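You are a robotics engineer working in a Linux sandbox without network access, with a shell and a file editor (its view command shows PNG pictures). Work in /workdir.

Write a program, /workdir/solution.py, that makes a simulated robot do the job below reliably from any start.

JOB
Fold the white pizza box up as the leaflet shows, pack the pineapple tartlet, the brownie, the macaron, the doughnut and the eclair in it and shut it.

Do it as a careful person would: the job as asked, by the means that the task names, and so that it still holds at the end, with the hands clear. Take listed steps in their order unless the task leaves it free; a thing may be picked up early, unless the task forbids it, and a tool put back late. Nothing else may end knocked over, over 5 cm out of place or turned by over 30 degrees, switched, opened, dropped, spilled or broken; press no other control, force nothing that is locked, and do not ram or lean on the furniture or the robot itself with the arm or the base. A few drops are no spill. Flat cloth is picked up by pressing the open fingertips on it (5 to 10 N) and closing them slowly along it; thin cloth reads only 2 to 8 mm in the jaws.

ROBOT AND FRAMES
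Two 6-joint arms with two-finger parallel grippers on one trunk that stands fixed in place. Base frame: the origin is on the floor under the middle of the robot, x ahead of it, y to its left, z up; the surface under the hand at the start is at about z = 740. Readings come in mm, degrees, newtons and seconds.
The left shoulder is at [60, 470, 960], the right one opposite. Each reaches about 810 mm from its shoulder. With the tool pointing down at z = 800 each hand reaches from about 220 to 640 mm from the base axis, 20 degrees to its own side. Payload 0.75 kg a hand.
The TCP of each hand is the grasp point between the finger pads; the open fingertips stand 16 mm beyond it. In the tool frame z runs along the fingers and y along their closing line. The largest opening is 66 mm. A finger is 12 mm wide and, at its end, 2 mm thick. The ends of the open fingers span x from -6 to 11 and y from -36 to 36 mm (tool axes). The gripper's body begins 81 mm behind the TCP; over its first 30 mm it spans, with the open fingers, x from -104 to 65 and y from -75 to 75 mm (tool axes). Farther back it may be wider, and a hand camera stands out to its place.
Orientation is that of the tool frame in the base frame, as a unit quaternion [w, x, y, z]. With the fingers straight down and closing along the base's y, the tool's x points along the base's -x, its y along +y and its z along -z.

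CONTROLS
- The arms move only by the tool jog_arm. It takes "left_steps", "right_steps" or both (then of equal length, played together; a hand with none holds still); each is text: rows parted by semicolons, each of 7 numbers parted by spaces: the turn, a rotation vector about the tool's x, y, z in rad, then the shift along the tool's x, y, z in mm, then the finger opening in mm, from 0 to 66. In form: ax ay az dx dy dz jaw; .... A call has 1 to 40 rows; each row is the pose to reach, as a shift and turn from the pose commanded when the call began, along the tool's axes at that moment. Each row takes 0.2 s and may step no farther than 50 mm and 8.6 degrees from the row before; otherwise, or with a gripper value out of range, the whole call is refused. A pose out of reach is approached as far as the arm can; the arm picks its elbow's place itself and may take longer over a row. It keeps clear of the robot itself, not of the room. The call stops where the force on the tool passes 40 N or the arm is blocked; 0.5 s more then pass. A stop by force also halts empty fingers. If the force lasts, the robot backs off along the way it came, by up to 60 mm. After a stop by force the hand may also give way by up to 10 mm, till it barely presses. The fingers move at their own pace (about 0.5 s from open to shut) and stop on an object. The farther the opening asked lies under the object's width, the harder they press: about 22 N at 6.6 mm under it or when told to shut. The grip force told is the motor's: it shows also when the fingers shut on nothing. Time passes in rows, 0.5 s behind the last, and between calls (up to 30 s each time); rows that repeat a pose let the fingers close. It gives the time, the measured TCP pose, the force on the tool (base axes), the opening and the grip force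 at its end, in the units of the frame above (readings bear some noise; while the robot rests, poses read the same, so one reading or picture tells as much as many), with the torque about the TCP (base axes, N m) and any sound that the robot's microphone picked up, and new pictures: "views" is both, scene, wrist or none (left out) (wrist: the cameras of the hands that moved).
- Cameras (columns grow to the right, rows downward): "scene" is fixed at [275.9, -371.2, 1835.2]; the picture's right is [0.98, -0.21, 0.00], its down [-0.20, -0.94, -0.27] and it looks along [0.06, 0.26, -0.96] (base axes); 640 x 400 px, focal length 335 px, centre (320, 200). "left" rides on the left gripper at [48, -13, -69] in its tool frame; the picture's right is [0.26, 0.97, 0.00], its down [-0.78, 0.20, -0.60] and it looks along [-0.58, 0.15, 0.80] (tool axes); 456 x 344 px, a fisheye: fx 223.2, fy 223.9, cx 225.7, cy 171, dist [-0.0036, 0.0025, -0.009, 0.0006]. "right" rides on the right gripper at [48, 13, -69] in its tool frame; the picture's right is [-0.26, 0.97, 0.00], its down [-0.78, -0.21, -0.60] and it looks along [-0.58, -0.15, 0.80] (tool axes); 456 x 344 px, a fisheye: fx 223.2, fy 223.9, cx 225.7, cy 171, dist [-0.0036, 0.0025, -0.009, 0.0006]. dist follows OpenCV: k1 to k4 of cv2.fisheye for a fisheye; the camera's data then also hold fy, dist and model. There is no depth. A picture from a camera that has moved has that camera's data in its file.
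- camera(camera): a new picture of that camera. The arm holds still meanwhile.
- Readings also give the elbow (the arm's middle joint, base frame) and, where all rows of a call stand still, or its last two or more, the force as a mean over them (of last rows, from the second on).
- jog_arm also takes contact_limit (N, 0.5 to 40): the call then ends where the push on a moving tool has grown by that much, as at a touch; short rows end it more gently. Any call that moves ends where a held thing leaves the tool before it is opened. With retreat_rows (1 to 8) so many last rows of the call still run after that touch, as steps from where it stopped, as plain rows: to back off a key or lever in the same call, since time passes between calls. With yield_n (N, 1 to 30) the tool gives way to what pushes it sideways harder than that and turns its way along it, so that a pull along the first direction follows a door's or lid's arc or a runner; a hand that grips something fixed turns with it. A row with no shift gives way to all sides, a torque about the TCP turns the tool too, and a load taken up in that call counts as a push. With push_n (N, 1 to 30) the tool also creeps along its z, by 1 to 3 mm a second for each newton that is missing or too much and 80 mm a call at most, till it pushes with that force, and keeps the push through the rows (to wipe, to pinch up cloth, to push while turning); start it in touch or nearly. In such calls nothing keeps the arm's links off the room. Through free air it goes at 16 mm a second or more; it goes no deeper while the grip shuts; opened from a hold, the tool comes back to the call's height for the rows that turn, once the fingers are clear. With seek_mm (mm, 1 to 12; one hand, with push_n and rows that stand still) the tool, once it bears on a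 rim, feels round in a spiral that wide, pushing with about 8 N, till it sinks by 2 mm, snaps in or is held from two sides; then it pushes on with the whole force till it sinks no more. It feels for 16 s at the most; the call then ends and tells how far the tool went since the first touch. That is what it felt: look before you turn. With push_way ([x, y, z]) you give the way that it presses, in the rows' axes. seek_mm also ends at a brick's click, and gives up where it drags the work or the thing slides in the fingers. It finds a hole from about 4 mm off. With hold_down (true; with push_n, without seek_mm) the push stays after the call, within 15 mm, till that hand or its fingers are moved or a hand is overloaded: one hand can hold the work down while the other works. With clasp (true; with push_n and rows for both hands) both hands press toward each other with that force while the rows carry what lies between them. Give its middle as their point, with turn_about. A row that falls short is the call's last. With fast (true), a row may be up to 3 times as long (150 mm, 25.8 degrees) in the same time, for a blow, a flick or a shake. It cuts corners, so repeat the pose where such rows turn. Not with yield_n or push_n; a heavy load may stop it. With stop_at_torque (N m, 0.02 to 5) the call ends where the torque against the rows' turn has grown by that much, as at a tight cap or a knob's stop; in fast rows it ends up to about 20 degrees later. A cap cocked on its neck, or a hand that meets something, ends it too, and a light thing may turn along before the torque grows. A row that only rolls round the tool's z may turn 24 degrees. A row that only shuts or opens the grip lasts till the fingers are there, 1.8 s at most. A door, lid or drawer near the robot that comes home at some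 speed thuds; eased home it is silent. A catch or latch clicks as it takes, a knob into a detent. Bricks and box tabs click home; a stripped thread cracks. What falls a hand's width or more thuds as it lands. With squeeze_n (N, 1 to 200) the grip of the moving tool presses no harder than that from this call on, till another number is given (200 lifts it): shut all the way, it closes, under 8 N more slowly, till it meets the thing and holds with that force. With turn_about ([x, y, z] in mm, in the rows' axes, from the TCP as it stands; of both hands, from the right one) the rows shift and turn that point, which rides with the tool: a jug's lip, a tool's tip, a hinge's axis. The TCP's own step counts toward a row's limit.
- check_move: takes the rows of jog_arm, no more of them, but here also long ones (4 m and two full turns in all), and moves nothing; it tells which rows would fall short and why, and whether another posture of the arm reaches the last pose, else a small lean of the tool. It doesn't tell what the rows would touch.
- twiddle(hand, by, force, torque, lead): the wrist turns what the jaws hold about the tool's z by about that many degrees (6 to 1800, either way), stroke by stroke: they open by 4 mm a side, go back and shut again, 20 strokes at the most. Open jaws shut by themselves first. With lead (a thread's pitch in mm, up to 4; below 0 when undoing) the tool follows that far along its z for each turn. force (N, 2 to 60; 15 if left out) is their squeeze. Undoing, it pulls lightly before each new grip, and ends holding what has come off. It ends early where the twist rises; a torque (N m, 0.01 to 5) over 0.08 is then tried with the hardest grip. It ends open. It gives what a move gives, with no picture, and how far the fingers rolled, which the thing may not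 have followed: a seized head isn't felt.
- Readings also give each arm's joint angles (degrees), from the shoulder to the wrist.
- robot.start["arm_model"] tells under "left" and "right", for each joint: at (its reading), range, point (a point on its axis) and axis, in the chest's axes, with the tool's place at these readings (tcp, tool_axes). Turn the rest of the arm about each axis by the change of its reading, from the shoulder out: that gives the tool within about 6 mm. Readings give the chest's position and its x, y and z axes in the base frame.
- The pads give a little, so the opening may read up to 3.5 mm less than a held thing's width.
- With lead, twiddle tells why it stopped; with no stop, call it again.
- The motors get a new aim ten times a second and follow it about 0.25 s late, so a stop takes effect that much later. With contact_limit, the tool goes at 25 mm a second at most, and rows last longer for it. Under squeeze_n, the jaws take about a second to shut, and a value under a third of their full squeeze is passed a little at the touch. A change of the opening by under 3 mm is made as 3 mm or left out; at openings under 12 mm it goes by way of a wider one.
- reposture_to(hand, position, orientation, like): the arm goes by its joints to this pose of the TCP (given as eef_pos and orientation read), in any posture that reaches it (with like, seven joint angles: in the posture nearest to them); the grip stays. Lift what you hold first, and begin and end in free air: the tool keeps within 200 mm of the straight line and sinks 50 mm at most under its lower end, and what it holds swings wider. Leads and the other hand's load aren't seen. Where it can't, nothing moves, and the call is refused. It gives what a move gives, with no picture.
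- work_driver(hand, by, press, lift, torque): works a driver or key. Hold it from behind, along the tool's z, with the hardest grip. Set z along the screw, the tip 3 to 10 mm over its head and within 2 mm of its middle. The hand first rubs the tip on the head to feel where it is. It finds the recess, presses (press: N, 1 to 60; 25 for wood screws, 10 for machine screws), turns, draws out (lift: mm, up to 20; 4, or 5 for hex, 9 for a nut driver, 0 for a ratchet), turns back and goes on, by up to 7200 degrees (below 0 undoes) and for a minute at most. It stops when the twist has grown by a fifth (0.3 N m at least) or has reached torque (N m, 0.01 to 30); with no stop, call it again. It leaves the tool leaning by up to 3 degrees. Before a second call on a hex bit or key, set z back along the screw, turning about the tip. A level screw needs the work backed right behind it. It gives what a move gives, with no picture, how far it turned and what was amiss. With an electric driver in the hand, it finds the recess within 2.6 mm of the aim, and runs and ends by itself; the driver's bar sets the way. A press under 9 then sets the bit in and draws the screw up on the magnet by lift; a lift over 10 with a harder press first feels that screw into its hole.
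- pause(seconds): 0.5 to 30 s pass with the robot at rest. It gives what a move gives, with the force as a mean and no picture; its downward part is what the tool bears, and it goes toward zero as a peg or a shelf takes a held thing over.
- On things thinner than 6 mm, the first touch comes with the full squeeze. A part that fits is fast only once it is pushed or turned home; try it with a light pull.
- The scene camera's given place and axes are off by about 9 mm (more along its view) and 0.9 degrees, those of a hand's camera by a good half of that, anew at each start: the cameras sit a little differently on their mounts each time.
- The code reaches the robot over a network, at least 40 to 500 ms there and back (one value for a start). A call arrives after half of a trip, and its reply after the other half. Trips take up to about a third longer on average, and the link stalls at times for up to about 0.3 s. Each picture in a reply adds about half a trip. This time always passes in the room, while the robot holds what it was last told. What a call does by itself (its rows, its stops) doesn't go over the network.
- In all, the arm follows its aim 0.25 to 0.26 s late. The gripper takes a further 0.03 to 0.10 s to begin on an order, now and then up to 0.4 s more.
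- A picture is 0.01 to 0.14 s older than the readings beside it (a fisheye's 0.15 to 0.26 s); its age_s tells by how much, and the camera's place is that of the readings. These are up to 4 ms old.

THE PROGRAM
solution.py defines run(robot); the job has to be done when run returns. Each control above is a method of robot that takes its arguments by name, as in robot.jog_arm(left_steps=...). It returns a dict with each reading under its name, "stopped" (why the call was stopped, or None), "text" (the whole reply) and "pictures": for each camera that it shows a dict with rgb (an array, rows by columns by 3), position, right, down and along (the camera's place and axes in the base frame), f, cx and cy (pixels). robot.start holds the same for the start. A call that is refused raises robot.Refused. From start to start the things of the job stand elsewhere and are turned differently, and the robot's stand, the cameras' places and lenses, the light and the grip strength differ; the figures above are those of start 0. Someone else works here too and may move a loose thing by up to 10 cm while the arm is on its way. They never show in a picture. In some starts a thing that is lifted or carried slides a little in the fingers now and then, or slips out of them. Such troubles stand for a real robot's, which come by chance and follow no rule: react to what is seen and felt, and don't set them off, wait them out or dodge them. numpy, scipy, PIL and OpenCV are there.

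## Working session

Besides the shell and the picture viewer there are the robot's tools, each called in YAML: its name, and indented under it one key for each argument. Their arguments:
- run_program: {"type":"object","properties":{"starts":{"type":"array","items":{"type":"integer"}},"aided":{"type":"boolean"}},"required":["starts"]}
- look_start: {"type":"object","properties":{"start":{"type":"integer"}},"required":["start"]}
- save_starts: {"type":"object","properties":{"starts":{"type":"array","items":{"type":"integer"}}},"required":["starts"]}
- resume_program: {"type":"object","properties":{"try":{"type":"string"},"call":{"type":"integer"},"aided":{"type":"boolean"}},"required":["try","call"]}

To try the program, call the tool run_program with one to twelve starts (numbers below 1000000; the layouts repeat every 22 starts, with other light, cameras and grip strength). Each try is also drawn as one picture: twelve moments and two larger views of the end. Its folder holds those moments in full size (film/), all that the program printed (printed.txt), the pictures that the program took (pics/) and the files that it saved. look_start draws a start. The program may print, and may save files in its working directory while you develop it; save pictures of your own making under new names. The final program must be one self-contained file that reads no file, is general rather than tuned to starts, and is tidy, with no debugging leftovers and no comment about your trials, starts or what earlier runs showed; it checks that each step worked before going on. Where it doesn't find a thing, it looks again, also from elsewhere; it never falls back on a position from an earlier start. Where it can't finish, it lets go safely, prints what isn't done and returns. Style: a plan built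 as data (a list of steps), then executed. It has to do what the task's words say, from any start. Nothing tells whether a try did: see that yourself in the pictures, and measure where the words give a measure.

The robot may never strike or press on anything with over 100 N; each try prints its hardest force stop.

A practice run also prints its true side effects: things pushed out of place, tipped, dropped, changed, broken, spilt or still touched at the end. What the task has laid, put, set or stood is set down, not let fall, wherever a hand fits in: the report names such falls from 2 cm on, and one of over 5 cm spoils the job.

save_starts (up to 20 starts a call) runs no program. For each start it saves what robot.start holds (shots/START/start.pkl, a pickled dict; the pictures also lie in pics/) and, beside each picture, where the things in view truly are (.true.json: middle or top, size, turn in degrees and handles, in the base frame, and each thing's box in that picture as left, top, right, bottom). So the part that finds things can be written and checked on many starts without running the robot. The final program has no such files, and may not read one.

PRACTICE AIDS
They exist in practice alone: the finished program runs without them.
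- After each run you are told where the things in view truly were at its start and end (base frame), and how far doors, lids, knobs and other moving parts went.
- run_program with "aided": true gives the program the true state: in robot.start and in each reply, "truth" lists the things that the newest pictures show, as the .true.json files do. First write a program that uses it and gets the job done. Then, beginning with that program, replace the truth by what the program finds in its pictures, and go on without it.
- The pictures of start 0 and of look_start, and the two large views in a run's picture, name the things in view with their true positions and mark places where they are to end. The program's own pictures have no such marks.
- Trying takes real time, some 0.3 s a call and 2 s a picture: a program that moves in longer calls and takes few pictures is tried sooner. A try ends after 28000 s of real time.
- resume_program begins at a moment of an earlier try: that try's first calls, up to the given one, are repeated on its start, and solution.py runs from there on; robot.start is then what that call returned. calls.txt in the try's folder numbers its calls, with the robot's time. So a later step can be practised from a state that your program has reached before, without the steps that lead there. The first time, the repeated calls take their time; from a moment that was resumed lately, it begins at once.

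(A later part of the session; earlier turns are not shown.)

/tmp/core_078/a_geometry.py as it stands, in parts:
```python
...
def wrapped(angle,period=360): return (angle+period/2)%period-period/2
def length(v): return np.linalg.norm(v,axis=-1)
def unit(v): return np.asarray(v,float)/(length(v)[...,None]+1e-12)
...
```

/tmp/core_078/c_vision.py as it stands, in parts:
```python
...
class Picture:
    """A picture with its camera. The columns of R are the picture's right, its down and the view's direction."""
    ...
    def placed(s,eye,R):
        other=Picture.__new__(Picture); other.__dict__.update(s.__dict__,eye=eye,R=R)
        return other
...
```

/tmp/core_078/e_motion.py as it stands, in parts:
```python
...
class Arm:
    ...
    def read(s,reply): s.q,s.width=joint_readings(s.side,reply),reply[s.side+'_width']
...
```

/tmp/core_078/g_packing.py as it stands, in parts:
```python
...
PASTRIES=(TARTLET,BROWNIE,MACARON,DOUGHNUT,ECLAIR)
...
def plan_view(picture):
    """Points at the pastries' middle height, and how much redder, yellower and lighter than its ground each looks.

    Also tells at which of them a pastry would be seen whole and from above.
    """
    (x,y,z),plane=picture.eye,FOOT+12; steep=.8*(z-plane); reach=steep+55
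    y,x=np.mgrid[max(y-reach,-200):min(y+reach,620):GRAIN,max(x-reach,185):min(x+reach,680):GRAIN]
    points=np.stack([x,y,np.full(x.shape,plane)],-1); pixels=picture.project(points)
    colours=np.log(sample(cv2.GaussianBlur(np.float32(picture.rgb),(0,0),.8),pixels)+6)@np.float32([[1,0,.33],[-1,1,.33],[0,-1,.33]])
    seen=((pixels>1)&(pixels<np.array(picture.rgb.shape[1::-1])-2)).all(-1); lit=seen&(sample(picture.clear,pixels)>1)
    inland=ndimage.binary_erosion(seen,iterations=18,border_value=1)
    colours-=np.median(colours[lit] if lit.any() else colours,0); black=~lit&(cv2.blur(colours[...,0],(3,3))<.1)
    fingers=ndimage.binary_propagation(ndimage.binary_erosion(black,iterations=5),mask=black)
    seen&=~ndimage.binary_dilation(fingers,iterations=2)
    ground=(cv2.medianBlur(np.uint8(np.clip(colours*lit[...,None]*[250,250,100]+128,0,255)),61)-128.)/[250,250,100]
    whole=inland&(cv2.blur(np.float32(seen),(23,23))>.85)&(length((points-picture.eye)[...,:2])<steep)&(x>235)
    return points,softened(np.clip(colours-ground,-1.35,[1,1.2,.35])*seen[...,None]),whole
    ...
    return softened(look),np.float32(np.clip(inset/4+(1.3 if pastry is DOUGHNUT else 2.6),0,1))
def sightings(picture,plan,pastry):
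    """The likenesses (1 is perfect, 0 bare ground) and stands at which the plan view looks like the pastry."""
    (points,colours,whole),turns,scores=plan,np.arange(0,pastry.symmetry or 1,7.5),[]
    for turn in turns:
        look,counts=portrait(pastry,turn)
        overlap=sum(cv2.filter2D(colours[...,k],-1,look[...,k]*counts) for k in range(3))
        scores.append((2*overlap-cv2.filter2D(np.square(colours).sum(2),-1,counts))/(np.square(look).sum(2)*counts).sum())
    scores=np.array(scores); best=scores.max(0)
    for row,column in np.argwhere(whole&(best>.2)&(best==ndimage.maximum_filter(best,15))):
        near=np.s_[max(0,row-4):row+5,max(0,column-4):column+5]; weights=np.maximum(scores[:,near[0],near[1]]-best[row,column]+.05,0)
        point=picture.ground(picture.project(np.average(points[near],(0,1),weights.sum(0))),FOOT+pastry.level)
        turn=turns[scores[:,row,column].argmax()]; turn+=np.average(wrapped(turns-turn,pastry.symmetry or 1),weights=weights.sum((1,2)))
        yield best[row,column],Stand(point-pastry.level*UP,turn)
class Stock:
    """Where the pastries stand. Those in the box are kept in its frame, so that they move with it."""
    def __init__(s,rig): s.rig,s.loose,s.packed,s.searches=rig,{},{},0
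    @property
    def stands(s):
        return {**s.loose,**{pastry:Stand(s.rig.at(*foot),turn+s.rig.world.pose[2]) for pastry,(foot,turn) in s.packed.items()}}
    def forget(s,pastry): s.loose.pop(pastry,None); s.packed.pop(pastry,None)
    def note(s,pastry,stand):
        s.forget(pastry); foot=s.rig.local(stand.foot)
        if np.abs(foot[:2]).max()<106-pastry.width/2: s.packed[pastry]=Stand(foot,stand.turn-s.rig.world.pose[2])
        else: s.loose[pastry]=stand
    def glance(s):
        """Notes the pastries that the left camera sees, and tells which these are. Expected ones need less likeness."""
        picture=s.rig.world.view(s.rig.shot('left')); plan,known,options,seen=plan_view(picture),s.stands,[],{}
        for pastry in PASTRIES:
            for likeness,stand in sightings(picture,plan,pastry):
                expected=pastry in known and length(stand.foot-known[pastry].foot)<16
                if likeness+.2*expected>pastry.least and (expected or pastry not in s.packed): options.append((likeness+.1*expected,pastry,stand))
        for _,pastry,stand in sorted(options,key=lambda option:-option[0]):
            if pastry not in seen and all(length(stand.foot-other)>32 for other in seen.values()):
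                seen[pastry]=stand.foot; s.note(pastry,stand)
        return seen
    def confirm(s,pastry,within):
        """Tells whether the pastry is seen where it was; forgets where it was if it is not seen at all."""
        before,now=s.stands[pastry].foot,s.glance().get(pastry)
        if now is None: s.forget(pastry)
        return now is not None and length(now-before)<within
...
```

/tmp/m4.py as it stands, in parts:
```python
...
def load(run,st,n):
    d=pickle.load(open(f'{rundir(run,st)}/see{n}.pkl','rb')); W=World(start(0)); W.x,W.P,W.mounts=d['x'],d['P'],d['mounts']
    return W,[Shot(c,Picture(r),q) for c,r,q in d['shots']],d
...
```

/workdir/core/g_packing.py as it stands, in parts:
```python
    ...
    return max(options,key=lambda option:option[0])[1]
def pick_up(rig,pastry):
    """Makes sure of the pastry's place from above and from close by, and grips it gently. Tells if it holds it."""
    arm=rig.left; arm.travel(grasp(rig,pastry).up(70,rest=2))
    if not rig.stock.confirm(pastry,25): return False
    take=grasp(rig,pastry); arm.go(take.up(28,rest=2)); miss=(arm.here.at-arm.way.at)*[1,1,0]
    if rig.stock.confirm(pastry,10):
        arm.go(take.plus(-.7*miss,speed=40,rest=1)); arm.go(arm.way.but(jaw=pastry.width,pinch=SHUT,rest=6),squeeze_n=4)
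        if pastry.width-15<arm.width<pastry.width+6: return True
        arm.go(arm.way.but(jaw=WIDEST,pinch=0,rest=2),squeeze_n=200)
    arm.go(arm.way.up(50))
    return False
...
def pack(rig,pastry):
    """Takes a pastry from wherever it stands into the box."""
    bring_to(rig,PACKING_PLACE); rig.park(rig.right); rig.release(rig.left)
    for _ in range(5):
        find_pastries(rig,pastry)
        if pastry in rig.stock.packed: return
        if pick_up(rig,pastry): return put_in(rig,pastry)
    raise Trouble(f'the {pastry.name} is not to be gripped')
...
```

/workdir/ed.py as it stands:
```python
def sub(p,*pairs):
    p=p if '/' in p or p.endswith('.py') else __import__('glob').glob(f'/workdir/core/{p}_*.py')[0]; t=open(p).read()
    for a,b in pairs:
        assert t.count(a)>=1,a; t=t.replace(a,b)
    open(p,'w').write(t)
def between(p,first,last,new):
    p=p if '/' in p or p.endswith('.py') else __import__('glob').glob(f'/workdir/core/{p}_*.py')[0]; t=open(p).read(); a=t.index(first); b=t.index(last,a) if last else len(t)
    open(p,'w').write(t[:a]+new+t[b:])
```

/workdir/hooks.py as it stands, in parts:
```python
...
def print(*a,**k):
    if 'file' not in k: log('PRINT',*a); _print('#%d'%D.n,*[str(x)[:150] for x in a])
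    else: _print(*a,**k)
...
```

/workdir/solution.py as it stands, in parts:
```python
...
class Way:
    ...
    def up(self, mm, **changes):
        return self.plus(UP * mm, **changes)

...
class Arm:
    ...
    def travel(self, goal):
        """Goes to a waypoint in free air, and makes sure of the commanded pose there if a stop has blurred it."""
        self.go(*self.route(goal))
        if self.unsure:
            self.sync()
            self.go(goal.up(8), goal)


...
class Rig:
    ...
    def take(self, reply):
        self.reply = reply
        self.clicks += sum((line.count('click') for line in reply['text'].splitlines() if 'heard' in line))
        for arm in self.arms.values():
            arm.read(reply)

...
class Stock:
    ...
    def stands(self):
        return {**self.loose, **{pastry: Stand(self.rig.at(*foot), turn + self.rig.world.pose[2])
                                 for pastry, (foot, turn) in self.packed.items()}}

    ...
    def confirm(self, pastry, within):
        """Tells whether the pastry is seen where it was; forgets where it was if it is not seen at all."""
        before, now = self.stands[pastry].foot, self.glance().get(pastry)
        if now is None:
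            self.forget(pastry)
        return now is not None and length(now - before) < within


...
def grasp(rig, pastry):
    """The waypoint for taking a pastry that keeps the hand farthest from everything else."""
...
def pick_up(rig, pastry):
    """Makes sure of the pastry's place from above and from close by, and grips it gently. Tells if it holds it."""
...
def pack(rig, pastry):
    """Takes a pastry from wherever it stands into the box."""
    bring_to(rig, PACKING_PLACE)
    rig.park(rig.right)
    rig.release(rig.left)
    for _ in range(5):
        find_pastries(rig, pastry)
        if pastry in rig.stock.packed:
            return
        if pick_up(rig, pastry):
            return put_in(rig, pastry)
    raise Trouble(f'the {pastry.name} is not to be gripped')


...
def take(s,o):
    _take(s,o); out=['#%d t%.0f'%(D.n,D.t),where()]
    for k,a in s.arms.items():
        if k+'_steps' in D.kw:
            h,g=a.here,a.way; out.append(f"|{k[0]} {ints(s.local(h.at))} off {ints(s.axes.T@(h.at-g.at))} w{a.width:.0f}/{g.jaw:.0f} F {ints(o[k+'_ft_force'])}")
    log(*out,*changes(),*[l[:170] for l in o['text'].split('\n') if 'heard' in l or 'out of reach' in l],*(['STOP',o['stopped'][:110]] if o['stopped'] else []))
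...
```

```bash
cd /workdir; python - <<'E'
from lab import *
A,B=(pickle.load(open(f'/tmp/g{k}.pkl','rb')) for k in 'AB')
for a,b in zip(A,B):
    if '078_start25/gl297' in a['f'] or '078_start25/gl248' in a['f']:
        print(a['f'],a['eye'],a['things']['brownie']['centre'],a['gauge']); print([(round(l,2),f.round(1),round(t)) for l,f,t in a['s']['brownie']],[(round(l,2),f.round(1),round(t)) for l,f,t in b['s']['brownie']])
import collections
for nm,R in (('A',A),('B',B)):
    E=collections.defaultdict(list)
    for r in R:
        for n,t in r['things'].items():
            if n in r['s']:
                T=np.array(t['centre'][:2])+r['gauge'][:2]
                for l,f,_ in r['s'][n]:
                    if length(f[:2]-T)<16 and l>.4:
                        d=T-r['eye'][:2]; slope=length(d)/(r['eye'][2]-755); E[n[:3],min(int(slope*5),5)].append(((f[:2]-T)@unit(d)))
    print(nm)
    for n in ('pin','bro','mac','dou','ecl'): print('  ',n,[f'{np.mean(E[n,k]):.1f}±{np.std(E[n,k]):.1f}({len(E[n,k])})' if E[n,k] else '-' for k in range(6)])
E
```

```text
/workdir/runs/078_start25/gl248.pkl [363.8 311.4 855. ] [408.0, 254.0, 755.0] [2.2 2.2 0. ]
[] [(0.72, array([414.4, 243.7, 743.5]), 24)]
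/workdir/runs/078_start25/gl297.pkl [364.4 312.2 856.1] [408.0, 254.0, 755.0] [2.2 2.2 0. ]
[(0.74, array([408.3, 256.5, 743.5]), 26)] [(0.74, array([413.7, 244.5, 743.5]), 24)]
A
   pin ['-2.2±0.8(4)', '-0.8±1.8(21)', '-1.2±1.4(83)', '-1.6±1.9(46)', '-', '-']
   bro ['-0.5±2.5(11)', '0.3±1.6(48)', '0.4±1.7(63)', '-2.4±3.1(51)', '-5.2±1.2(18)', '-']
   mac ['0.5±2.7(3)', '-0.6±1.5(29)', '-0.4±1.6(86)', '1.1±1.5(27)', '-', '-']
   dou ['0.8±1.5(5)', '-0.3±2.8(20)', '0.3±1.4(80)', '0.7±2.0(29)', '-', '-']
   ecl ['-0.1±2.8(13)', '-0.7±1.7(43)', '-0.1±2.4(61)', '0.2±3.0(31)', '-5.7±1.1(7)', '-']
B
   pin ['-2.2±0.8(4)', '-0.8±1.8(21)', '-1.2±1.4(83)', '-1.5±1.8(49)', '0.3±0.9(13)', '-']
   bro ['-0.5±2.5(11)', '0.3±1.6(48)', '0.4±1.7(63)', '-0.4±5.5(59)', '-4.3±2.4(52)', '-8.6±0.0(1)']
   mac ['0.5±2.8(3)', '-0.6±1.6(29)', '-0.4±1.5(86)', '1.1±1.5(27)', '0.2±3.1(9)', '-']
   dou ['0.9±1.5(5)', '-0.3±2.7(20)', '0.3±1.4(79)', '0.6±2.0(29)', '0.8±2.3(2)', '-']
   ecl ['-0.1±2.8(13)', '-0.7±1.7(43)', '-0.1±2.4(61)', '0.1±2.9(31)', '-3.2±2.8(29)', '-']
```

```bash
cd /workdir; python - <<'E'
from ed import *
sub('g',("steep=.8*(z-plane); reach","steep=.72*(z-plane)+30; reach"))
E
cat > /tmp/g2.py <<'E'
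import sys; sys.path.insert(0,'/workdir')
from lab import *
src=open('/workdir/core/g_packing.py').read(); k,t=sys.argv[1].split(',')
a=src.index('def sightings'); b=src.index('class Stock'); exec(src[a:b].replace('row-4):row+5',f'row-{k}):row+{k}+1').replace('column-4):column+5',f'column-{k}):column+{k}+1').replace('+.05,0)',f'+{t},0)'))
res=[]
for f in sorted(glob.glob('/workdir/runs/078_start*/gl*.pkl')+glob.glob('/workdir/runs/066_start*/gl*.pkl')):
    d=pickle.load(open(f,'rb')); p=Picture(d['raw']).placed(d['eye'],d['R']); plan=plan_view(p)
    res.append(dict(f=f,eye=p.eye,known=d['known'],things=d['things'],gauge=d['gauge'],where=d['where'],s={pa.name:[(float(l),s.foot,s.turn) for l,s in sightings(p,plan,pa)] for pa in PASTRIES}))
pickle.dump(res,open(sys.argv[2],'wb'))
E
python /tmp/g2.py 7,.1 /tmp/gC.pkl & python /tmp/g2.py 9,.18 /tmp/gD.pkl; wait
cat > /tmp/g4.py <<'E'
import sys; sys.path.insert(0,'/workdir')
from lab import *
import collections
BY={p.name:p for p in PASTRIES}
for nm in sys.argv[1:]:
    R=pickle.load(open(f'/tmp/g{nm}.pkl','rb')); E=collections.defaultdict(list); Tn=collections.defaultdict(list)
    for r in R:
        for n,t in r['things'].items():
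            if n in r['s']:
                T=np.array(t['centre'][:2])+r['gauge'][:2]
                for l,f,turn in r['s'][n]:
                    if length(f[:2]-T)<16 and l>.4:
                        d=T-r['eye'][:2]; slope=length(d)/(r['eye'][2]-755); e=f[:2]-T; E[n[:3],min(int(slope*5),4)].append((e@unit(d),np.cross(unit(d),e)))
                        if BY[n].symmetry: Tn[n[:3]].append(wrapped(turn-t['yaw']-90,BY[n].symmetry))
    print(nm,{k:(round(np.std(v),1),round(np.abs(v).max(),1)) for k,v in Tn.items()})
    for n in ('pin','bro','mac','dou','ecl'): print('  ',n,' '.join(f'{np.mean(E[n,k],0)[0]:.1f}±{np.std(E[n,k],0)[0]:.1f}/{np.abs(E[n,k]).max(0)[0]:.0f}/{np.abs(E[n,k]).max(0)[1]:.0f}' if E[n,k] else '-' for k in range(5)))
E
python /tmp/g4.py B C D 2>/dev/null; python /tmp/g3.py /tmp/gC.pkl /tmp/gD.pkl
```

```text
B {'bro': (np.float64(2.1), np.float64(8.2)), 'ecl': (np.float64(3.5), np.float64(28.0))}
   pin -2.2±0.8/3/2 -0.8±1.8/5/3 -1.2±1.4/6/4 -1.5±1.8/6/4 0.3±0.9/3/3
   bro -0.5±2.5/4/3 0.3±1.6/4/5 0.4±1.7/6/4 -0.4±5.5/12/6 -4.4±2.5/9/7
   mac 0.5±2.8/4/1 -0.6±1.6/4/3 -0.4±1.5/5/5 1.1±1.5/4/3 0.2±3.1/6/4
   dou 0.9±1.5/4/4 -0.3±2.7/6/5 0.3±1.4/4/7 0.6±2.0/5/6 0.8±2.3/3/1
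   ecl -0.1±2.8/4/4 -0.7±1.7/4/4 -0.1±2.4/9/5 0.1±2.9/6/5 -3.2±2.8/8/11
C {'bro': (np.float64(2.3), np.float64(12.0)), 'ecl': (np.float64(3.3), np.float64(26.2))}
   pin -2.2±0.9/3/2 -0.8±1.8/5/3 -1.1±1.4/6/4 -1.3±1.9/7/4 0.3±0.9/2/3
   bro -0.5±2.5/4/3 0.2±1.6/4/5 0.2±1.8/5/4 -0.8±4.5/10/7 -3.8±2.6/9/7
   mac 0.4±2.8/4/1 -0.6±1.6/4/3 -0.4±1.6/5/5 1.1±1.5/4/3 0.1±2.9/6/4
   dou 0.8±1.6/4/4 -0.3±2.8/6/5 0.3±1.4/4/7 0.6±2.0/5/6 1.0±2.3/3/1
   ecl -0.1±2.8/4/4 -0.9±1.8/5/4 -0.2±2.6/11/5 -0.1±3.1/7/5 -3.3±2.8/8/11
D {'bro': (np.float64(2.9), np.float64(14.0)), 'ecl': (np.float64(3.1), np.float64(23.7))}
   pin -2.2±0.8/3/2 -0.8±1.9/5/3 -1.0±1.5/7/4 -1.1±2.0/8/4 0.2±0.8/2/3
   bro -0.5±2.5/4/3 0.2±1.6/4/5 0.1±2.5/14/5 -0.5±4.3/12/8 -2.7±3.2/7/8
   mac 0.4±2.8/4/1 -0.6±1.6/4/3 -0.5±1.6/6/5 1.1±1.5/4/4 -0.1±2.6/5/4
   dou 1.0±1.5/4/4 -0.3±2.7/6/5 0.4±1.4/4/7 0.6±2.0/5/6 1.0±2.3/3/1
   ecl -0.1±2.8/4/4 -1.2±2.0/6/5 -0.6±2.9/12/5 -0.4±3.3/8/6 -3.4±3.0/8/10
/tmp/gC.pkl 492 seen 872 
 wrong [('066_start1/gl296', 'ecl', 0.7, 10), ('066_start8/gl258', 'ecl', 0.73, 11), ('078_start25/gl248', 'bro', 0.72, 10), ('078_start25/gl262', 'bro', 0.74, 10), ('078_start25/gl308', 'ecl', 0.73, 11)] 
 missed [('066_start0/gl285', ['pin']), ('066_start17/gl289', ['ecl']), ('066_start19/gl320', ['dou']), ('078_start25/gl328', ['ecl']), ('078_start38/gl280', ['mac', 'pin'])]
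/tmp/gD.pkl 492 seen 872 
 wrong [('066_start1/gl296', 'ecl', 0.7, 11), ('066_start8/gl258', 'ecl', 0.73, 13), ('078_start25/gl308', 'ecl', 0.73, 11)] 
 missed [('066_start0/gl285', ['pin']), ('066_start17/gl289', ['ecl']), ('066_start19/gl320', ['dou']), ('078_start25/gl328', ['ecl']), ('078_start38/gl280', ['mac', 'pin'])]
```

```bash
cd /workdir; python - <<'E'
from ed import *
sub('g',('''def pick_up(rig,pastry):
    """Makes sure of the pastry's place from above and from close by, and grips it gently. Tells if it holds it."""
    arm=rig.left; arm.travel(grasp(rig,pastry).up(70,rest=2))
    if not rig.stock.confirm(pastry,25): return False''','''def pick_up(rig,pastry,wary):
    """Checks the pastry's place from above and, if wary, again from close by. Grips it gently, and tells if it has."""
    arm,stock=rig.left,rig.stock; arm.travel(grasp(rig,pastry).up(70,rest=2))
    if not stock.confirm(pastry,25): return False'''),
("    if rig.stock.confirm(pastry,10):\n","    if not wary or (stock.confirm(pastry,16) and abs((stock.stands[pastry].foot-take.at)@take.R[:,1])<9):\n"),
("    for _ in range(5):\n        find_pastries","    for wary in (True,True,False,True,False):\n        find_pastries"),
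("if pick_up(rig,pastry): return","if pick_up(rig,pastry,wary): return"))
E
python build.py; sed -n 1,45p solution.py; grep -n "def stroke" -A48 solution.py; tail -95 solution.py
```

```text
2001 lines; long: []
"""Folds the pizza box, packs the five pastries in it and shuts it. The job is the list PLAN at the end.

Lengths are in mm, angles in degrees, forces in N. The box's own frame has its origin on the table under the middle
of the base, with u across the box and v toward its front wall. Panels on the side of +u end in F (far from the
robot), those on the side of -u in N (near). A hinge's angle is 0 while the blank lies flat.
"""
import re
from collections import Counter, namedtuple
from typing import Callable, NamedTuple

import cv2
import numpy as np
from scipy import ndimage
from scipy.spatial import ConvexHull
from scipy.spatial.transform import Rotation


# ---- Geometry --------------------------------------------------------------------------------------------------------

HANDS = 'left', 'right'
UP = np.array([0, 0, 1.0])


class Trouble(Exception):
    """A step cannot go on as planned."""


class Stopped(Trouble):
    """A move ended early."""


def sin(angle):
    return np.sin(np.radians(angle))


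def cos(angle):
    return np.cos(np.radians(angle))


def bearing(v):
    return np.degrees(np.arctan2(v[1], v[0]))


def wrapped(angle, period=360):
    return (angle + period / 2) % period - period / 2
1247:    def stroke(self, rig):
1248-        """Pins the card down with one fingertip, nips the edge with the other and leans back. Tells if it held.
1249-
1250-        A flat flap rises by friction alone, so after each slip the hand pins and nips it harder.
1251-        """
1252-
1253-        def pinning(lean, jaw, inward=0.0, down=self.down, **more):
1254-            return self.way(rig, -9, CARD + 1.8 * max(0, sin(lean)), lean, jaw, self.inner, inward, down, **more)
1255-
1256-        def leaning(leans):
1257-            jaw = np.clip(arm.width - 1, span - 10, span)
1258-            return [pinning(lean, jaw, self.pull, self.down + 6 * effort * min(1, (lean - first) / 6),
1259-                            pinch=jaw - slack) for lean in leans]
1260-
1261-        arm, angle = rig.arms[self.side], max(0, rig.world.angles[self.name])
1262-        span = 9 + self.height * cos(angle)
1263-        wide, slack = min(WIDEST, span + 12), span - 21
1264-        first, last, effort = (bearing([span, -CARD - 0.5]), min(self.most_lean, 31),
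1265-                               min(3, rig.slips[self.name])) if angle < 8 else (0, self.most_lean, 0)
1266-        arm.go(pinning(first, wide, down=0).up(5), pinning(first, wide, down=0, speed=25),
1267-               pinning(first, span + 4, down=5, rest=1), pinning(first, span + 4, down=18))
1268-        arm.go(pinning(first, span - 1, 4, pinch=20, rest=4), squeeze_n=9)
1269-        rig.slips[self.name] += 1
1270-        rig.world.expect(12, **{self.name: max(angle, sprung(last + angle + 6))})
1271-        rig.world.loosen(5, 1.5)
1272-        if arm.width > span - 18:
1273-            arm.go(*leaning(first + np.array([0.4, 0.8, 1.4, 2.2, 3.6, 6])))
1274-            arm.go(*leaning(np.linspace(first + 6, last, 12)), squeeze_n=9 + 4 * effort)
1275-        else:
1276-            last = 5
1277-        held = arm.width > span - 14
1278-        rig.slips[self.name] -= held
1279-        arm.go(pinning(last, min(WIDEST, arm.width + 20), down=14), pinning(last * 0.6, wide, down=8),
1280-               pinning(5, wide, down=0).up(4), self.over(rig), squeeze_n=200)
1281-        return held
1282-
1283-    def behind(self, rig, angle, push=0.0, down=0.0, off=0.0, **more):
1284-        """The outer finger behind the flap at this angle: its pad on the edge at first, later its tip on the face."""
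1285-        edge = np.array([self.height * cos(angle) + CARD / 2 * sin(angle),
1286-                         self.height * sin(angle) + CARD / 2 * (1 - cos(angle))])
1287-        slope = max(81.4, angle)
1288-        deep = min(13, (edge[1] - 1) / sin(slope)) if angle < 90 else np.interp(angle, [165, 175], [13, 7])
1289-        out, up = edge[0] - deep * cos(slope) + off, edge[1] - deep * sin(slope) + 0.8
1290-        return self.way(rig, out, up, -3, 45, -self.inner, push * sin(angle), down - push * cos(angle), **more)
1291-
1292-    def push_over(self, rig, top):
1293-        """Lifts the flap by strokes until a finger fits behind it, and pushes it over to the angle top."""
1294-        arm = rig.arms[self.side]
1295-        self.approach(rig)
            rig.stock.confirm(pastry, 16)


# ---- The plan --------------------------------------------------------------------------------------------------------


class Step(NamedTuple):
    """act(rig, *arguments) does the step and check(rig) tells if it holds. Up to a final step, none is done again."""
    what: str
    act: Callable
    arguments: tuple
    check: Callable
    final: bool = False


def bent(**least):
    return lambda rig: all((rig.world.angles[name] > angle for name, angle in least.items()))


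def packed(*pastries):
    return lambda rig: all((pastry in rig.stock.packed for pastry in pastries))


WALL_F = Flap('sideF', 'right', (HALF_WIDTH, -60), 0, 51.2, -90, 10)
WALL_N = Flap('sideN', 'right', (-HALF_WIDTH, -60), 180, 51.2, -90, -10)
WING_N = Flap('wingN', 'right', (-LID_HALF_WIDTH, -235), 180, 43.8, -90)
WING_F = Flap('wingF', 'right', (LID_HALF_WIDTH, -295), 0, 43.8, -90, most_lean=45)
LIP = Flap('lip', 'right', (0, LID_END), -90, 43.7, -90)
BACK_N, BACK_F, FRONT_N, FRONT_F = Corner('backEarN'), Corner('backEarF'), Corner('frontEarN'), Corner('frontEarF', 35)
PLAN = [
    Step('find the box', find_box, (), bent()),
    Step('fold up the far side wall', fold_wall, (WALL_F,), bent(sideF=65)),
    Step('fold up the near side wall', fold_wall, (WALL_N,), bent(sideN=65)),
    Step('fold in the near back ear', fold_ear, (BACK_N,), bent(backEarN=72)),
    Step('fold in the far back ear', fold_ear, (BACK_F,), bent(backEarF=72)),
    Step('fold in the near front ear', fold_ear, (FRONT_N,), bent(frontEarN=72)),
    Step('straighten the near side wall', lean_wall, (FRONT_N, 96), bent(sideN=78)),
    Step('fold in the far front ear', fold_ear, (FRONT_F,), bent(frontEarF=72)),
    Step('straighten the far side wall', lean_wall, (FRONT_F, 96), bent(sideF=78)),
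    Step('fold up the front wall', raise_front, (), bent(front=25)),
    Step('roll the inner wall over until its tabs click', tuck_front, (), bent(front=80, top=65, inner=75), final=True),
    Step('fold the near wing of the lid', fold_lid_flap, (WING_N, 176), bent(wingN=89.5)),
    Step('fold the far wing of the lid', fold_lid_flap, (WING_F, 176), bent(wingF=89.5)),
    Step('fold the lip of the lid', fold_lid_flap, (LIP, 138), bent(lip=52)),
    Step('look over the flaps', look_at_box, (), bent()),
    Step('lift the lid off the table', lift_lid, (), bent(back=6)),
    Step('fold up the back wall with the lid', raise_back, (), bent(back=16), final=True),
    Step('find the pastries', find_pastries, PASTRIES, bent()),
    *[Step(f'pack the {pastry.name}', pack, (pastry,), packed(pastry)) for pastry in PASTRIES],
    Step('look over the packed box', look_over, (), packed(*PASTRIES)),
    Step('shut the lid', shut_lid, (), bent(back=82, lid=84)),
]
MOST_TRIES = 5


def recover(rig):
    """Lets go, and looks at everything anew from the lookouts."""
    for _ in range(3):
        try:
            rig.let_go()
            if rig.survey():
                return
        except (Trouble, rig.robot.Refused):
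            continue


def attempt(rig, step):
    """Does one step, and tells whether it has worked."""
    try:
        step.act(rig, *step.arguments)
    except (Trouble, rig.robot.Refused) as trouble:
        print(f'Trouble with "{step.what}": {trouble}')
        recover(rig)
        return False
    return step.check(rig)


def run(robot):
    rig, steps, tries, done = Rig(robot), PLAN, Counter(), set()
    while True:
        open_steps = [step for step in steps if step not in done or not step.check(rig)]
        if not open_steps or tries[open_steps[0]] >= MOST_TRIES:
            break
        step = open_steps[0]
        tries[step] += 1
        done.discard(step)
        if attempt(rig, step):
            done.add(step)
            if step.final:
                steps = steps[steps.index(step) + 1:]
    if open_steps:
        recover(rig)
        print('Not done: ' + '; '.join((step.what for step in open_steps)))
    else:
        print('The box is folded, packed and shut.')
```

```bash
cd /workdir; python -m pyflakes solution.py 2>/dev/null | head; grep -c "" solution.py; cp solution.py /tmp/solution_079.py; rm -rf /tmp/core_079; cp -r core /tmp/core_079
```

```text
2001
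```

run_program:
  starts: [41,42,43,44,45,46,47,48,49,50,51,52]

```text
start 41: the program ran to its end; ended at 872 s after 329 calls; force stops 0; side effects: none; picture: runs/079_start41/film.png
truly, at the start (base frame, mm): white pizza box middle [438.0, -189.0, 741.0], turned -164.0 degrees; pineapple tartlet middle [501.0, 322.0, 756.0], turned 84.0 degrees; white pizza box inside top [439.0, -190.0, 743.0], turned -164.0 degrees; brownie middle [491.0, 220.0, 755.0], turned 96.0 degrees; macaron middle [421.0, 336.0, 756.0], turned 84.0 degrees; doughnut middle [342.0, 335.0, 754.0], turned 84.0 degrees; eclair middle [369.0, 234.0, 755.0], turned 92.0 degrees; white pizza box wall top middle [393.0, -34.0, 741.0], turned to -0.0 degrees (shut 90.0, open 0.0); white pizza box inner wall middle [385.0, -7.0, 741.0], turned to 0.0 degrees (shut 90.0, open 0.0); white pizza box front wall middle [401.0, -62.0, 741.0], turned to -0.0 degrees (shut 90.0, open 0.0); baking tray middle [418.0, 280.0, 746.0], turned 84.0 degrees; white pizza box right front ear middle [279.0, -98.0, 741.0], turned to -0.0 degrees (shut 90.0, open 0.0); white pizza box left front ear middle [523.0, -26.0, 741.0], turned to -0.0 degrees (shut 90.0, open 0.0); white pizza box right side middle [316.0, -225.0, 741.0], turned to 0.0 degrees (shut 90.0, open 0.0); white pizza box left side middle [560.0, -153.0, 741.0], turned to 0.0 degrees (shut 90.0, open 0.0); white pizza box back wall middle [476.0, -316.0, 741.0], turned to -0.0 degrees (shut 90.0, open 0.0)
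truly, at the end (base frame, mm): white pizza box inside top [417.0, 8.0, 743.0], turned 179.0 degrees; white pizza box wall top middle [418.0, 113.0, 793.0], turned to 82.9 degrees (shut 90.0, open 0.0); baking tray middle [418.0, 280.0, 746.0], turned 84.0 degrees; white pizza box front wall middle [418.0, 116.0, 767.0], turned to 89.5 degrees (shut 90.0, open 0.0); white pizza box inner wall middle [418.0, 109.0, 768.0], turned to 96.2 degrees (shut 90.0, open 0.0); white pizza box back wall middle [416.0, -97.0, 767.0], turned to 90.3 degrees (shut 90.0, open 0.0); white pizza box lid middle [417.0, 5.0, 789.0], turned to 91.5 degrees (shut 90.0, open 0.0); white pizza box right lid wing middle [321.0, 9.0, 769.0], turned to 94.7 degrees (shut 90.0, open 0.0); white pizza box right side middle [316.0, 11.0, 767.0], turned to 91.3 degrees (shut 90.0, open 0.0); white pizza box left side middle [518.0, 8.0, 767.0], turned to 91.1 degrees (shut 90.0, open 0.0); leaflet middle [752.0, 117.0, 873.0], turned -94.0 degrees
truly, parts that move: white pizza box wall top turns from 90 (shut) to 0 (open) degrees: -0 at the start, -0 to 96.7 on the way, 82.9 at the end; white pizza box inner wall turns from 90 (shut) to 0 (open) degrees: 0 at the start, 0 to 99.2 on the way, 96.2 at the end; white pizza box front wall turns from 90 (shut) to 0 (open) degrees: -0 at the start, -0.2 to 90.1 on the way, 89.5 at the end; white pizza box right front ear turns from 90 (shut) to 0 (open) degrees: -0 at the start, -73.6 to 171.3 on the way, 89.6 at the end; white pizza box left front ear turns from 90 (shut) to 0 (open) degrees: -0 at the start, -72.2 to 168.8 on the way, 89.6 at the end; white pizza box right side turns from 90 (shut) to 0 (open) degrees: 0 at the start, 0 to 159.6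 on the way, 91.3 at the end; white pizza box left side turns from 90 (shut) to 0 (open) degrees: 0 at the start, 0 to 159.2 on the way, 91.1 at the end; white pizza box back wall turns from 90 (shut) to 0 (open) degrees: -0 at the start, -0.1 to 90.5 on the way, 90.3 at the end
The box is folded, packed and shut.

start 42: the program ran to its end; ended at 776 s after 332 calls; force stops 1, the hardest at 40 N; side effects: none; picture: runs/079_start42/film.png
truly, at the start (base frame, mm): white pizza box middle [435.0, -40.0, 741.0], turned -163.0 degrees; pineapple tartlet middle [374.0, 287.0, 756.0], turned -103.0 degrees; white pizza box inside top [435.0, -41.0, 743.0], turned -163.0 degrees; brownie middle [396.0, 387.0, 755.0], turned -91.0 degrees; macaron middle [451.0, 264.0, 756.0], turned -103.0 degrees; doughnut middle [530.0, 254.0, 754.0], turned -103.0 degrees; eclair middle [515.0, 358.0, 755.0], turned -95.0 degrees; white pizza box right front ear middle [275.0, 51.0, 741.0], turned to -0.0 degrees (shut 90.0, open 0.0); white pizza box right side middle [313.0, -76.0, 741.0], turned to 0.0 degrees (shut 90.0, open 0.0); white pizza box front wall middle [397.0, 87.0, 741.0], turned to -0.0 degrees (shut 90.0, open 0.0); white pizza box wall top middle [389.0, 115.0, 741.0], turned to -0.0 degrees (shut 90.0, open 0.0); white pizza box inner wall middle [380.0, 142.0, 741.0], turned to 0.0 degrees (shut 90.0, open 0.0); baking tray middle [461.0, 319.0, 746.0], turned -103.0 degrees; white pizza box right back ear middle [351.0, -202.0, 741.0], turned to 0.0 degrees (shut 90.0, open 0.0); white pizza box left front ear middle [519.0, 124.0, 741.0], turned to -0.0 degrees (shut 90.0, open 0.0); white pizza box back wall middle [473.0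, -166.0, 741.0], turned to -0.0 degrees (shut 90.0, open 0.0)
truly, at the end (base frame, mm): white pizza box inside top [411.0, 9.0, 743.0], turned 177.0 degrees; white pizza box wall top middle [417.0, 114.0, 793.0], turned to 85.2 degrees (shut 90.0, open 0.0); white pizza box front wall middle [417.0, 117.0, 767.0], turned to 89.5 degrees (shut 90.0, open 0.0); white pizza box inner wall middle [417.0, 110.0, 768.0], turned to 94.0 degrees (shut 90.0, open 0.0); baking tray middle [461.0, 319.0, 746.0], turned -103.0 degrees; white pizza box back wall middle [406.0, -96.0, 767.0], turned to 90.2 degrees (shut 90.0, open 0.0); white pizza box lid middle [411.0, 6.0, 789.0], turned to 91.6 degrees (shut 90.0, open 0.0); white pizza box right lid wing middle [316.0, 14.0, 769.0], turned to 94.1 degrees (shut 90.0, open 0.0); white pizza box right side middle [311.0, 16.0, 767.0], turned to 91.3 degrees (shut 90.0, open 0.0); white pizza box left side middle [513.0, 5.0, 767.0], turned to 90.5 degrees (shut 90.0, open 0.0); leaflet middle [784.0, 200.0, 873.0], turned -71.0 degrees
truly, parts that move: white pizza box right front ear turns from 90 (shut) to 0 (open) degrees: -0 at the start, -68 to 172 on the way, 89.6 at the end; white pizza box right side turns from 90 (shut) to 0 (open) degrees: 0 at the start, 0 to 157.9 on the way, 91.3 at the end; white pizza box front wall turns from 90 (shut) to 0 (open) degrees: -0 at the start, -0.2 to 90.6 on the way, 89.5 at the end; white pizza box wall top turns from 90 (shut) to 0 (open) degrees: -0 at the start, -0 to 97.9 on the way, 85.2 at the end; white pizza box inner wall turns from 90 (shut) to 0 (open) degrees: 0 at the start, 0 to 99 on the way, 94 at the end; white pizza box right back ear turns from 90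 (shut) to 0 (open) degrees: 0 at the start, -68 to 171.1 on the way, 91.1 at the end; white pizza box left front ear turns from 90 (shut) to 0 (open) degrees: -0 at the start, -72.1 to 171.9 on the way, 89.6 at the end; white pizza box back wall turns from 90 (shut) to 0 (open) degrees: -0 at the start, -0.2 to 90.5 on the way, 90.2 at the end
Trouble with "fold up the far side wall": stopped in row 6 (right hand): the force on the tool passed its limit at 40 N (the readings are from after the stop); the commanded pose is now the measured one
The box is folded, packed and shut.

start 43: the program ran to its end; ended at 734 s after 323 calls; force stops 0; side effects: none; picture: runs/079_start43/film.png
truly, at the start (base frame, mm): white pizza box middle [406.0, -97.0, 741.0], turned -149.0 degrees; pineapple tartlet middle [508.0, 311.0, 756.0], turned 57.0 degrees; white pizza box inside top [407.0, -99.0, 743.0], turned -149.0 degrees; brownie middle [452.0, 226.0, 755.0], turned 69.0 degrees; macaron middle [443.0, 361.0, 756.0], turned 57.0 degrees; doughnut middle [373.0, 397.0, 754.0], turned 57.0 degrees; eclair middle [350.0, 295.0, 755.0], turned 65.0 degrees; white pizza box front wall middle [339.0, 17.0, 741.0], turned to -0.0 degrees (shut 90.0, open 0.0); white pizza box wall top middle [324.0, 42.0, 741.0], turned to -0.0 degrees (shut 90.0, open 0.0); white pizza box inner wall middle [309.0, 66.0, 741.0], turned to 0.0 degrees (shut 90.0, open 0.0); white pizza box right front ear middle [229.0, -48.0, 741.0], turned to -0.0 degrees (shut 90.0, open 0.0); white pizza box right side middle [296.0, -162.0, 741.0], turned to 0.0 degrees (shut 90.0, open 0.0); white pizza box left front ear middle [448.0, 81.0, 741.0], turned to -0.0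 degrees (shut 90.0, open 0.0); baking tray middle [415.0, 312.0, 746.0], turned 57.0 degrees; white pizza box left side middle [515.0, -33.0, 741.0], turned to 0.0 degrees (shut 90.0, open 0.0); white pizza box back wall middle [473.0, -211.0, 741.0], turned to -0.0 degrees (shut 90.0, open 0.0)
truly, at the end (base frame, mm): white pizza box wall top middle [425.0, 112.0, 793.0], turned to 81.3 degrees (shut 90.0, open 0.0); white pizza box front wall middle [425.0, 115.0, 767.0], turned to 89.5 degrees (shut 90.0, open 0.0); white pizza box inner wall middle [425.0, 108.0, 768.0], turned to 97.9 degrees (shut 90.0, open 0.0); baking tray middle [415.0, 312.0, 746.0], turned 57.0 degrees; white pizza box lid flap middle [425.0, 104.0, 765.0], turned to 88.1 degrees (shut 90.0, open 0.0); white pizza box back wall middle [413.0, -98.0, 767.0], turned to 89.8 degrees (shut 90.0, open 0.0); white pizza box lid middle [419.0, 3.0, 789.0], turned to 92.1 degrees (shut 90.0, open 0.0); white pizza box right side middle [319.0, 14.0, 767.0], turned to 91.2 degrees (shut 90.0, open 0.0); white pizza box left side middle [520.0, 3.0, 767.0], turned to 91.0 degrees (shut 90.0, open 0.0); leaflet middle [720.0, 100.0, 873.0], turned -93.0 degrees
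truly, parts that move: white pizza box front wall turns from 90 (shut) to 0 (open) degrees: -0 at the start, -0.2 to 90.3 on the way, 89.5 at the end; white pizza box wall top turns from 90 (shut) to 0 (open) degrees: -0 at the start, -0 to 97 on the way, 81.3 at the end; white pizza box inner wall turns from 90 (shut) to 0 (open) degrees: 0 at the start, -1.3 to 99.5 on the way, 97.9 at the end; white pizza box right front ear turns from 90 (shut) to 0 (open) degrees: -0 at the start, -63.7 to 171.2 on the way, 89.6 at the end; white pizza box right side turns from 90 (shut) to 0 (open) degrees: 0 at the start, 0 to 156.7 on the way, 91.2 at the end; white pizza box left front ear turns from 90 (shut) to 0 (open) degrees: -0 at the start, -73.5 to 170.3 on the way, 89.6 at the end; white pizza box left side turns from 90 (shut) to 0 (open) degrees: 0 at the start, 0 to 159.6 on the way, 91 at the end; white pizza box back wall turns from 90 (shut) to 0 (open) degrees: -0 at the start, -0 to 90.5 on the way, 89.8 at the end
The box is folded, packed and shut.

start 44: the program ran to its end; ended at 806 s after 322 calls; force stops 0; side effects: none; picture: runs/079_start44/film.png
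truly, at the start (base frame, mm): white pizza box middle [472.0, -190.0, 741.0], turned 179.0 degrees; pineapple tartlet middle [375.0, 373.0, 756.0], turned 167.0 degrees; white pizza box inside top [472.0, -192.0, 743.0], turned 179.0 degrees; brownie middle [474.0, 351.0, 755.0], turned 179.0 degrees; macaron middle [351.0, 295.0, 756.0], turned 167.0 degrees; doughnut middle [342.0, 216.0, 754.0], turned 167.0 degrees; eclair middle [446.0, 231.0, 755.0], turned 175.0 degrees; white pizza box right front ear middle [348.0, -55.0, 741.0], turned to -0.0 degrees (shut 90.0, open 0.0); white pizza box right side middle [345.0, -188.0, 741.0], turned to 0.0 degrees (shut 90.0, open 0.0); white pizza box front wall middle [475.0, -58.0, 741.0], turned to -0.0 degrees (shut 90.0, open 0.0); white pizza box wall top middle [476.0, -29.0, 741.0], turned to -0.0 degrees (shut 90.0, open 0.0); white pizza box inner wall middle [476.0, -1.0, 741.0], turned to 0.0 degrees (shut 90.0, open 0.0); baking tray middle [406.0, 286.0, 746.0], turned 167.0 degrees; white pizza box right back ear middle [343.0, -319.0, 741.0], turned to 0.0 degrees (shut 90.0, open 0.0); white pizza box left front ear middle [602.0, -60.0, 741.0], turned to -0.0 degrees (shut 90.0, open 0.0); white pizza box back wall middle [470.0, -322.0, 741.0], turned to -0.0 degrees (shut 90.0, open 0.0)
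truly, at the end (base frame, mm): white pizza box inside top [414.0, 7.0, 743.0], turned 180.0 degrees; white pizza box wall top middle [415.0, 113.0, 793.0], turned to 81.9 degrees (shut 90.0, open 0.0); baking tray middle [406.0, 286.0, 746.0], turned 167.0 degrees; white pizza box front wall middle [415.0, 116.0, 767.0], turned to 89.5 degrees (shut 90.0, open 0.0); white pizza box inner wall middle [415.0, 109.0, 768.0], turned to 97.2 degrees (shut 90.0, open 0.0); white pizza box back wall middle [413.0, -97.0, 767.0], turned to 90.0 degrees (shut 90.0, open 0.0); white pizza box lid middle [414.0, 4.0, 789.0], turned to 91.9 degrees (shut 90.0, open 0.0); white pizza box right side middle [313.0, 10.0, 767.0], turned to 91.2 degrees (shut 90.0, open 0.0); white pizza box left side middle [515.0, 8.0, 767.0], turned to 90.3 degrees (shut 90.0, open 0.0); leaflet middle [774.0, 164.0, 873.0], turned -79.0 degrees
truly, parts that move: white pizza box right front ear turns from 90 (shut) to 0 (open) degrees: -0 at the start, -69.7 to 172 on the way, 89.6 at the end; white pizza box right side turns from 90 (shut) to 0 (open) degrees: 0 at the start, 0 to 158.4 on the way, 91.2 at the end; white pizza box front wall turns from 90 (shut) to 0 (open) degrees: -0 at the start, -0.1 to 90.3 on the way, 89.5 at the end; white pizza box wall top turns from 90 (shut) to 0 (open) degrees: -0 at the start, -0 to 98.4 on the way, 81.9 at the end; white pizza box inner wall turns from 90 (shut) to 0 (open) degrees: 0 at the start, 0 to 99.6 on the way, 97.2 at the end; white pizza box right back ear turns from 90 (shut) to 0 (open) degrees: 0 at the start, -69.7 to 169 on the way, 89.9 at the end; white pizza box left front ear turns from 90 (shut) to 0 (open) degrees: -0 at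 the start, -69.7 to 169.3 on the way, 89.6 at the end; white pizza box back wall turns from 90 (shut) to 0 (open) degrees: -0 at the start, -0 to 90.5 on the way, 90 at the end
The box is folded, packed and shut.

start 45: the program ran to its end; ended at 805 s after 347 calls; force stops 0; side effects: none; picture: runs/079_start45/film.png
truly, at the start (base frame, mm): white pizza box middle [431.0, -83.0, 741.0], turned 163.0 degrees; pineapple tartlet middle [525.0, 353.0, 756.0], turned 58.0 degrees; white pizza box inside top [431.0, -84.0, 743.0], turned 163.0 degrees; brownie middle [471.0, 267.0, 755.0], turned 70.0 degrees; macaron middle [459.0, 401.0, 756.0], turned 58.0 degrees; doughnut middle [388.0, 436.0, 754.0], turned 58.0 degrees; eclair middle [367.0, 333.0, 755.0], turned 66.0 degrees; baking tray middle [432.0, 352.0, 746.0], turned 58.0 degrees; white pizza box right side middle [310.0, -46.0, 741.0], turned to 0.0 degrees (shut 90.0, open 0.0); white pizza box right front ear middle [348.0, 80.0, 741.0], turned to -0.0 degrees (shut 90.0, open 0.0); white pizza box right back ear middle [272.0, -173.0, 741.0], turned to 0.0 degrees (shut 90.0, open 0.0); white pizza box front wall middle [469.0, 44.0, 741.0], turned to -0.0 degrees (shut 90.0, open 0.0); white pizza box wall top middle [477.0, 72.0, 741.0], turned to -0.0 degrees (shut 90.0, open 0.0); white pizza box inner wall middle [486.0, 99.0, 741.0], turned to 0.0 degrees (shut 90.0, open 0.0); white pizza box back wall middle [394.0, -210.0, 741.0], turned to -0.0 degrees (shut 90.0, open 0.0); white pizza box left side middle [553.0, -119.0, 741.0], turned to 0.0 degrees (shut 90.0, open 0.0)
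truly, at the end (base frame, mm): white pizza box wall top middle [420.0, 109.0, 793.0], turned to 82.0 degrees (shut 90.0, open 0.0); white pizza box front wall middle [420.0, 113.0, 767.0], turned to 89.5 degrees (shut 90.0, open 0.0); white pizza box inner wall middle [420.0, 105.0, 768.0], turned to 97.1 degrees (shut 90.0, open 0.0); baking tray middle [432.0, 352.0, 746.0], turned 58.0 degrees; white pizza box back wall middle [416.0, -101.0, 767.0], turned to 90.3 degrees (shut 90.0, open 0.0); white pizza box lid middle [418.0, 1.0, 789.0], turned to 91.5 degrees (shut 90.0, open 0.0); white pizza box right side middle [317.0, 7.0, 767.0], turned to 91.1 degrees (shut 90.0, open 0.0); white pizza box left side middle [519.0, 4.0, 767.0], turned to 91.1 degrees (shut 90.0, open 0.0); leaflet middle [741.0, 180.0, 873.0], turned -84.0 degrees
truly, parts that move: white pizza box right side turns from 90 (shut) to 0 (open) degrees: 0 at the start, 0 to 158.8 on the way, 91.1 at the end; white pizza box right front ear turns from 90 (shut) to 0 (open) degrees: -0 at the start, -71.1 to 172 on the way, 89.6 at the end; white pizza box right back ear turns from 90 (shut) to 0 (open) degrees: 0 at the start, -71 to 167.5 on the way, 89.8 at the end; white pizza box front wall turns from 90 (shut) to 0 (open) degrees: -0 at the start, -0.2 to 90.5 on the way, 89.5 at the end; white pizza box wall top turns from 90 (shut) to 0 (open) degrees: -0 at the start, -0 to 97.8 on the way, 82 at the end; white pizza box inner wall turns from 90 (shut) to 0 (open) degrees: 0 at the start, 0 to 99.3 on the way, 97.1 at the end; white pizza box back wall turns from 90 (shut) to 0 (open) degrees: -0 at the start, -0 to 90.5 on the way, 90.3 at the end; white pizza box left side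 turns from 90 (shut) to 0 (open) degrees: 0 at the start, 0 to 159.2 on the way, 91.1 at the end
The box is folded, packed and shut.

start 46: the program ran to its end; ended at 820 s after 360 calls; force stops 1, the hardest at 40 N; side effects: none; picture: runs/079_start46/film.png
truly, at the start (base frame, mm): white pizza box middle [441.0, -81.0, 741.0], turned 174.0 degrees; pineapple tartlet middle [539.0, 340.0, 756.0], turned 68.0 degrees; white pizza box inside top [441.0, -83.0, 743.0], turned 174.0 degrees; brownie middle [500.0, 246.0, 755.0], turned 80.0 degrees; macaron middle [466.0, 376.0, 756.0], turned 68.0 degrees; doughnut middle [390.0, 399.0, 754.0], turned 68.0 degrees; eclair middle [387.0, 294.0, 755.0], turned 76.0 degrees; white pizza box right front ear middle [328.0, 63.0, 741.0], turned to -0.0 degrees (shut 90.0, open 0.0); white pizza box right side middle [315.0, -69.0, 741.0], turned to 0.0 degrees (shut 90.0, open 0.0); white pizza box front wall middle [454.0, 50.0, 741.0], turned to -0.0 degrees (shut 90.0, open 0.0); white pizza box wall top middle [457.0, 79.0, 741.0], turned to -0.0 degrees (shut 90.0, open 0.0); baking tray middle [448.0, 323.0, 746.0], turned 68.0 degrees; white pizza box inner wall middle [460.0, 107.0, 741.0], turned to 0.0 degrees (shut 90.0, open 0.0); white pizza box right back ear middle [302.0, -200.0, 741.0], turned to 0.0 degrees (shut 90.0, open 0.0); white pizza box back wall middle [428.0, -213.0, 741.0], turned to -0.0 degrees (shut 90.0, open 0.0); white pizza box left front ear middle [580.0, 38.0, 741.0], turned to -0.0 degrees (shut 90.0, open 0.0)
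truly, at the end (base frame, mm): white pizza box wall top middle [418.0, 114.0, 793.0], turned to 82.0 degrees (shut 90.0, open 0.0); white pizza box front wall middle [418.0, 118.0, 767.0], turned to 89.5 degrees (shut 90.0, open 0.0); white pizza box inner wall middle [418.0, 111.0, 768.0], turned to 97.2 degrees (shut 90.0, open 0.0); baking tray middle [448.0, 323.0, 746.0], turned 68.0 degrees; white pizza box back wall middle [415.0, -96.0, 767.0], turned to 90.2 degrees (shut 90.0, open 0.0); white pizza box lid middle [416.0, 6.0, 789.0], turned to 91.7 degrees (shut 90.0, open 0.0); white pizza box right side middle [316.0, 13.0, 767.0], turned to 91.3 degrees (shut 90.0, open 0.0); white pizza box left side middle [518.0, 9.0, 767.0], turned to 89.4 degrees (shut 90.0, open 0.0); leaflet middle [747.0, 197.0, 873.0], turned -91.0 degrees
truly, parts that move: white pizza box right front ear turns from 90 (shut) to 0 (open) degrees: -0 at the start, -74.9 to 169.8 on the way, 89.6 at the end; white pizza box right side turns from 90 (shut) to 0 (open) degrees: 0 at the start, 0 to 160 on the way, 91.3 at the end; white pizza box front wall turns from 90 (shut) to 0 (open) degrees: -0 at the start, -0.2 to 89.6 on the way, 89.5 at the end; white pizza box wall top turns from 90 (shut) to 0 (open) degrees: -0 at the start, -0 to 97.5 on the way, 82 at the end; white pizza box inner wall turns from 90 (shut) to 0 (open) degrees: 0 at the start, 0 to 99.5 on the way, 97.2 at the end; white pizza box right back ear turns from 90 (shut) to 0 (open) degrees: 0 at the start, -74.8 to 170 on the way, 90.2 at the end; white pizza box back wall turns from 90 (shut) to 0 (open) degrees: -0 at the start, -0.1 to 90.5 on the way, 90.2 at the end; white pizza box left front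 ear turns from 90 (shut) to 0 (open) degrees: -0 at the start, -61.9 to 170.6 on the way, 89.6 at the end
Trouble with "fold up the far side wall": stopped in row 3 (left hand): the force on the tool passed its limit at 40 N (the readings are from after the stop); the commanded pose is now the measured one
The box is folded, packed and shut.

start 47: the program ran to its end; ended at 800 s after 348 calls; force stops 0; side effects: none; picture: runs/079_start47/film.png
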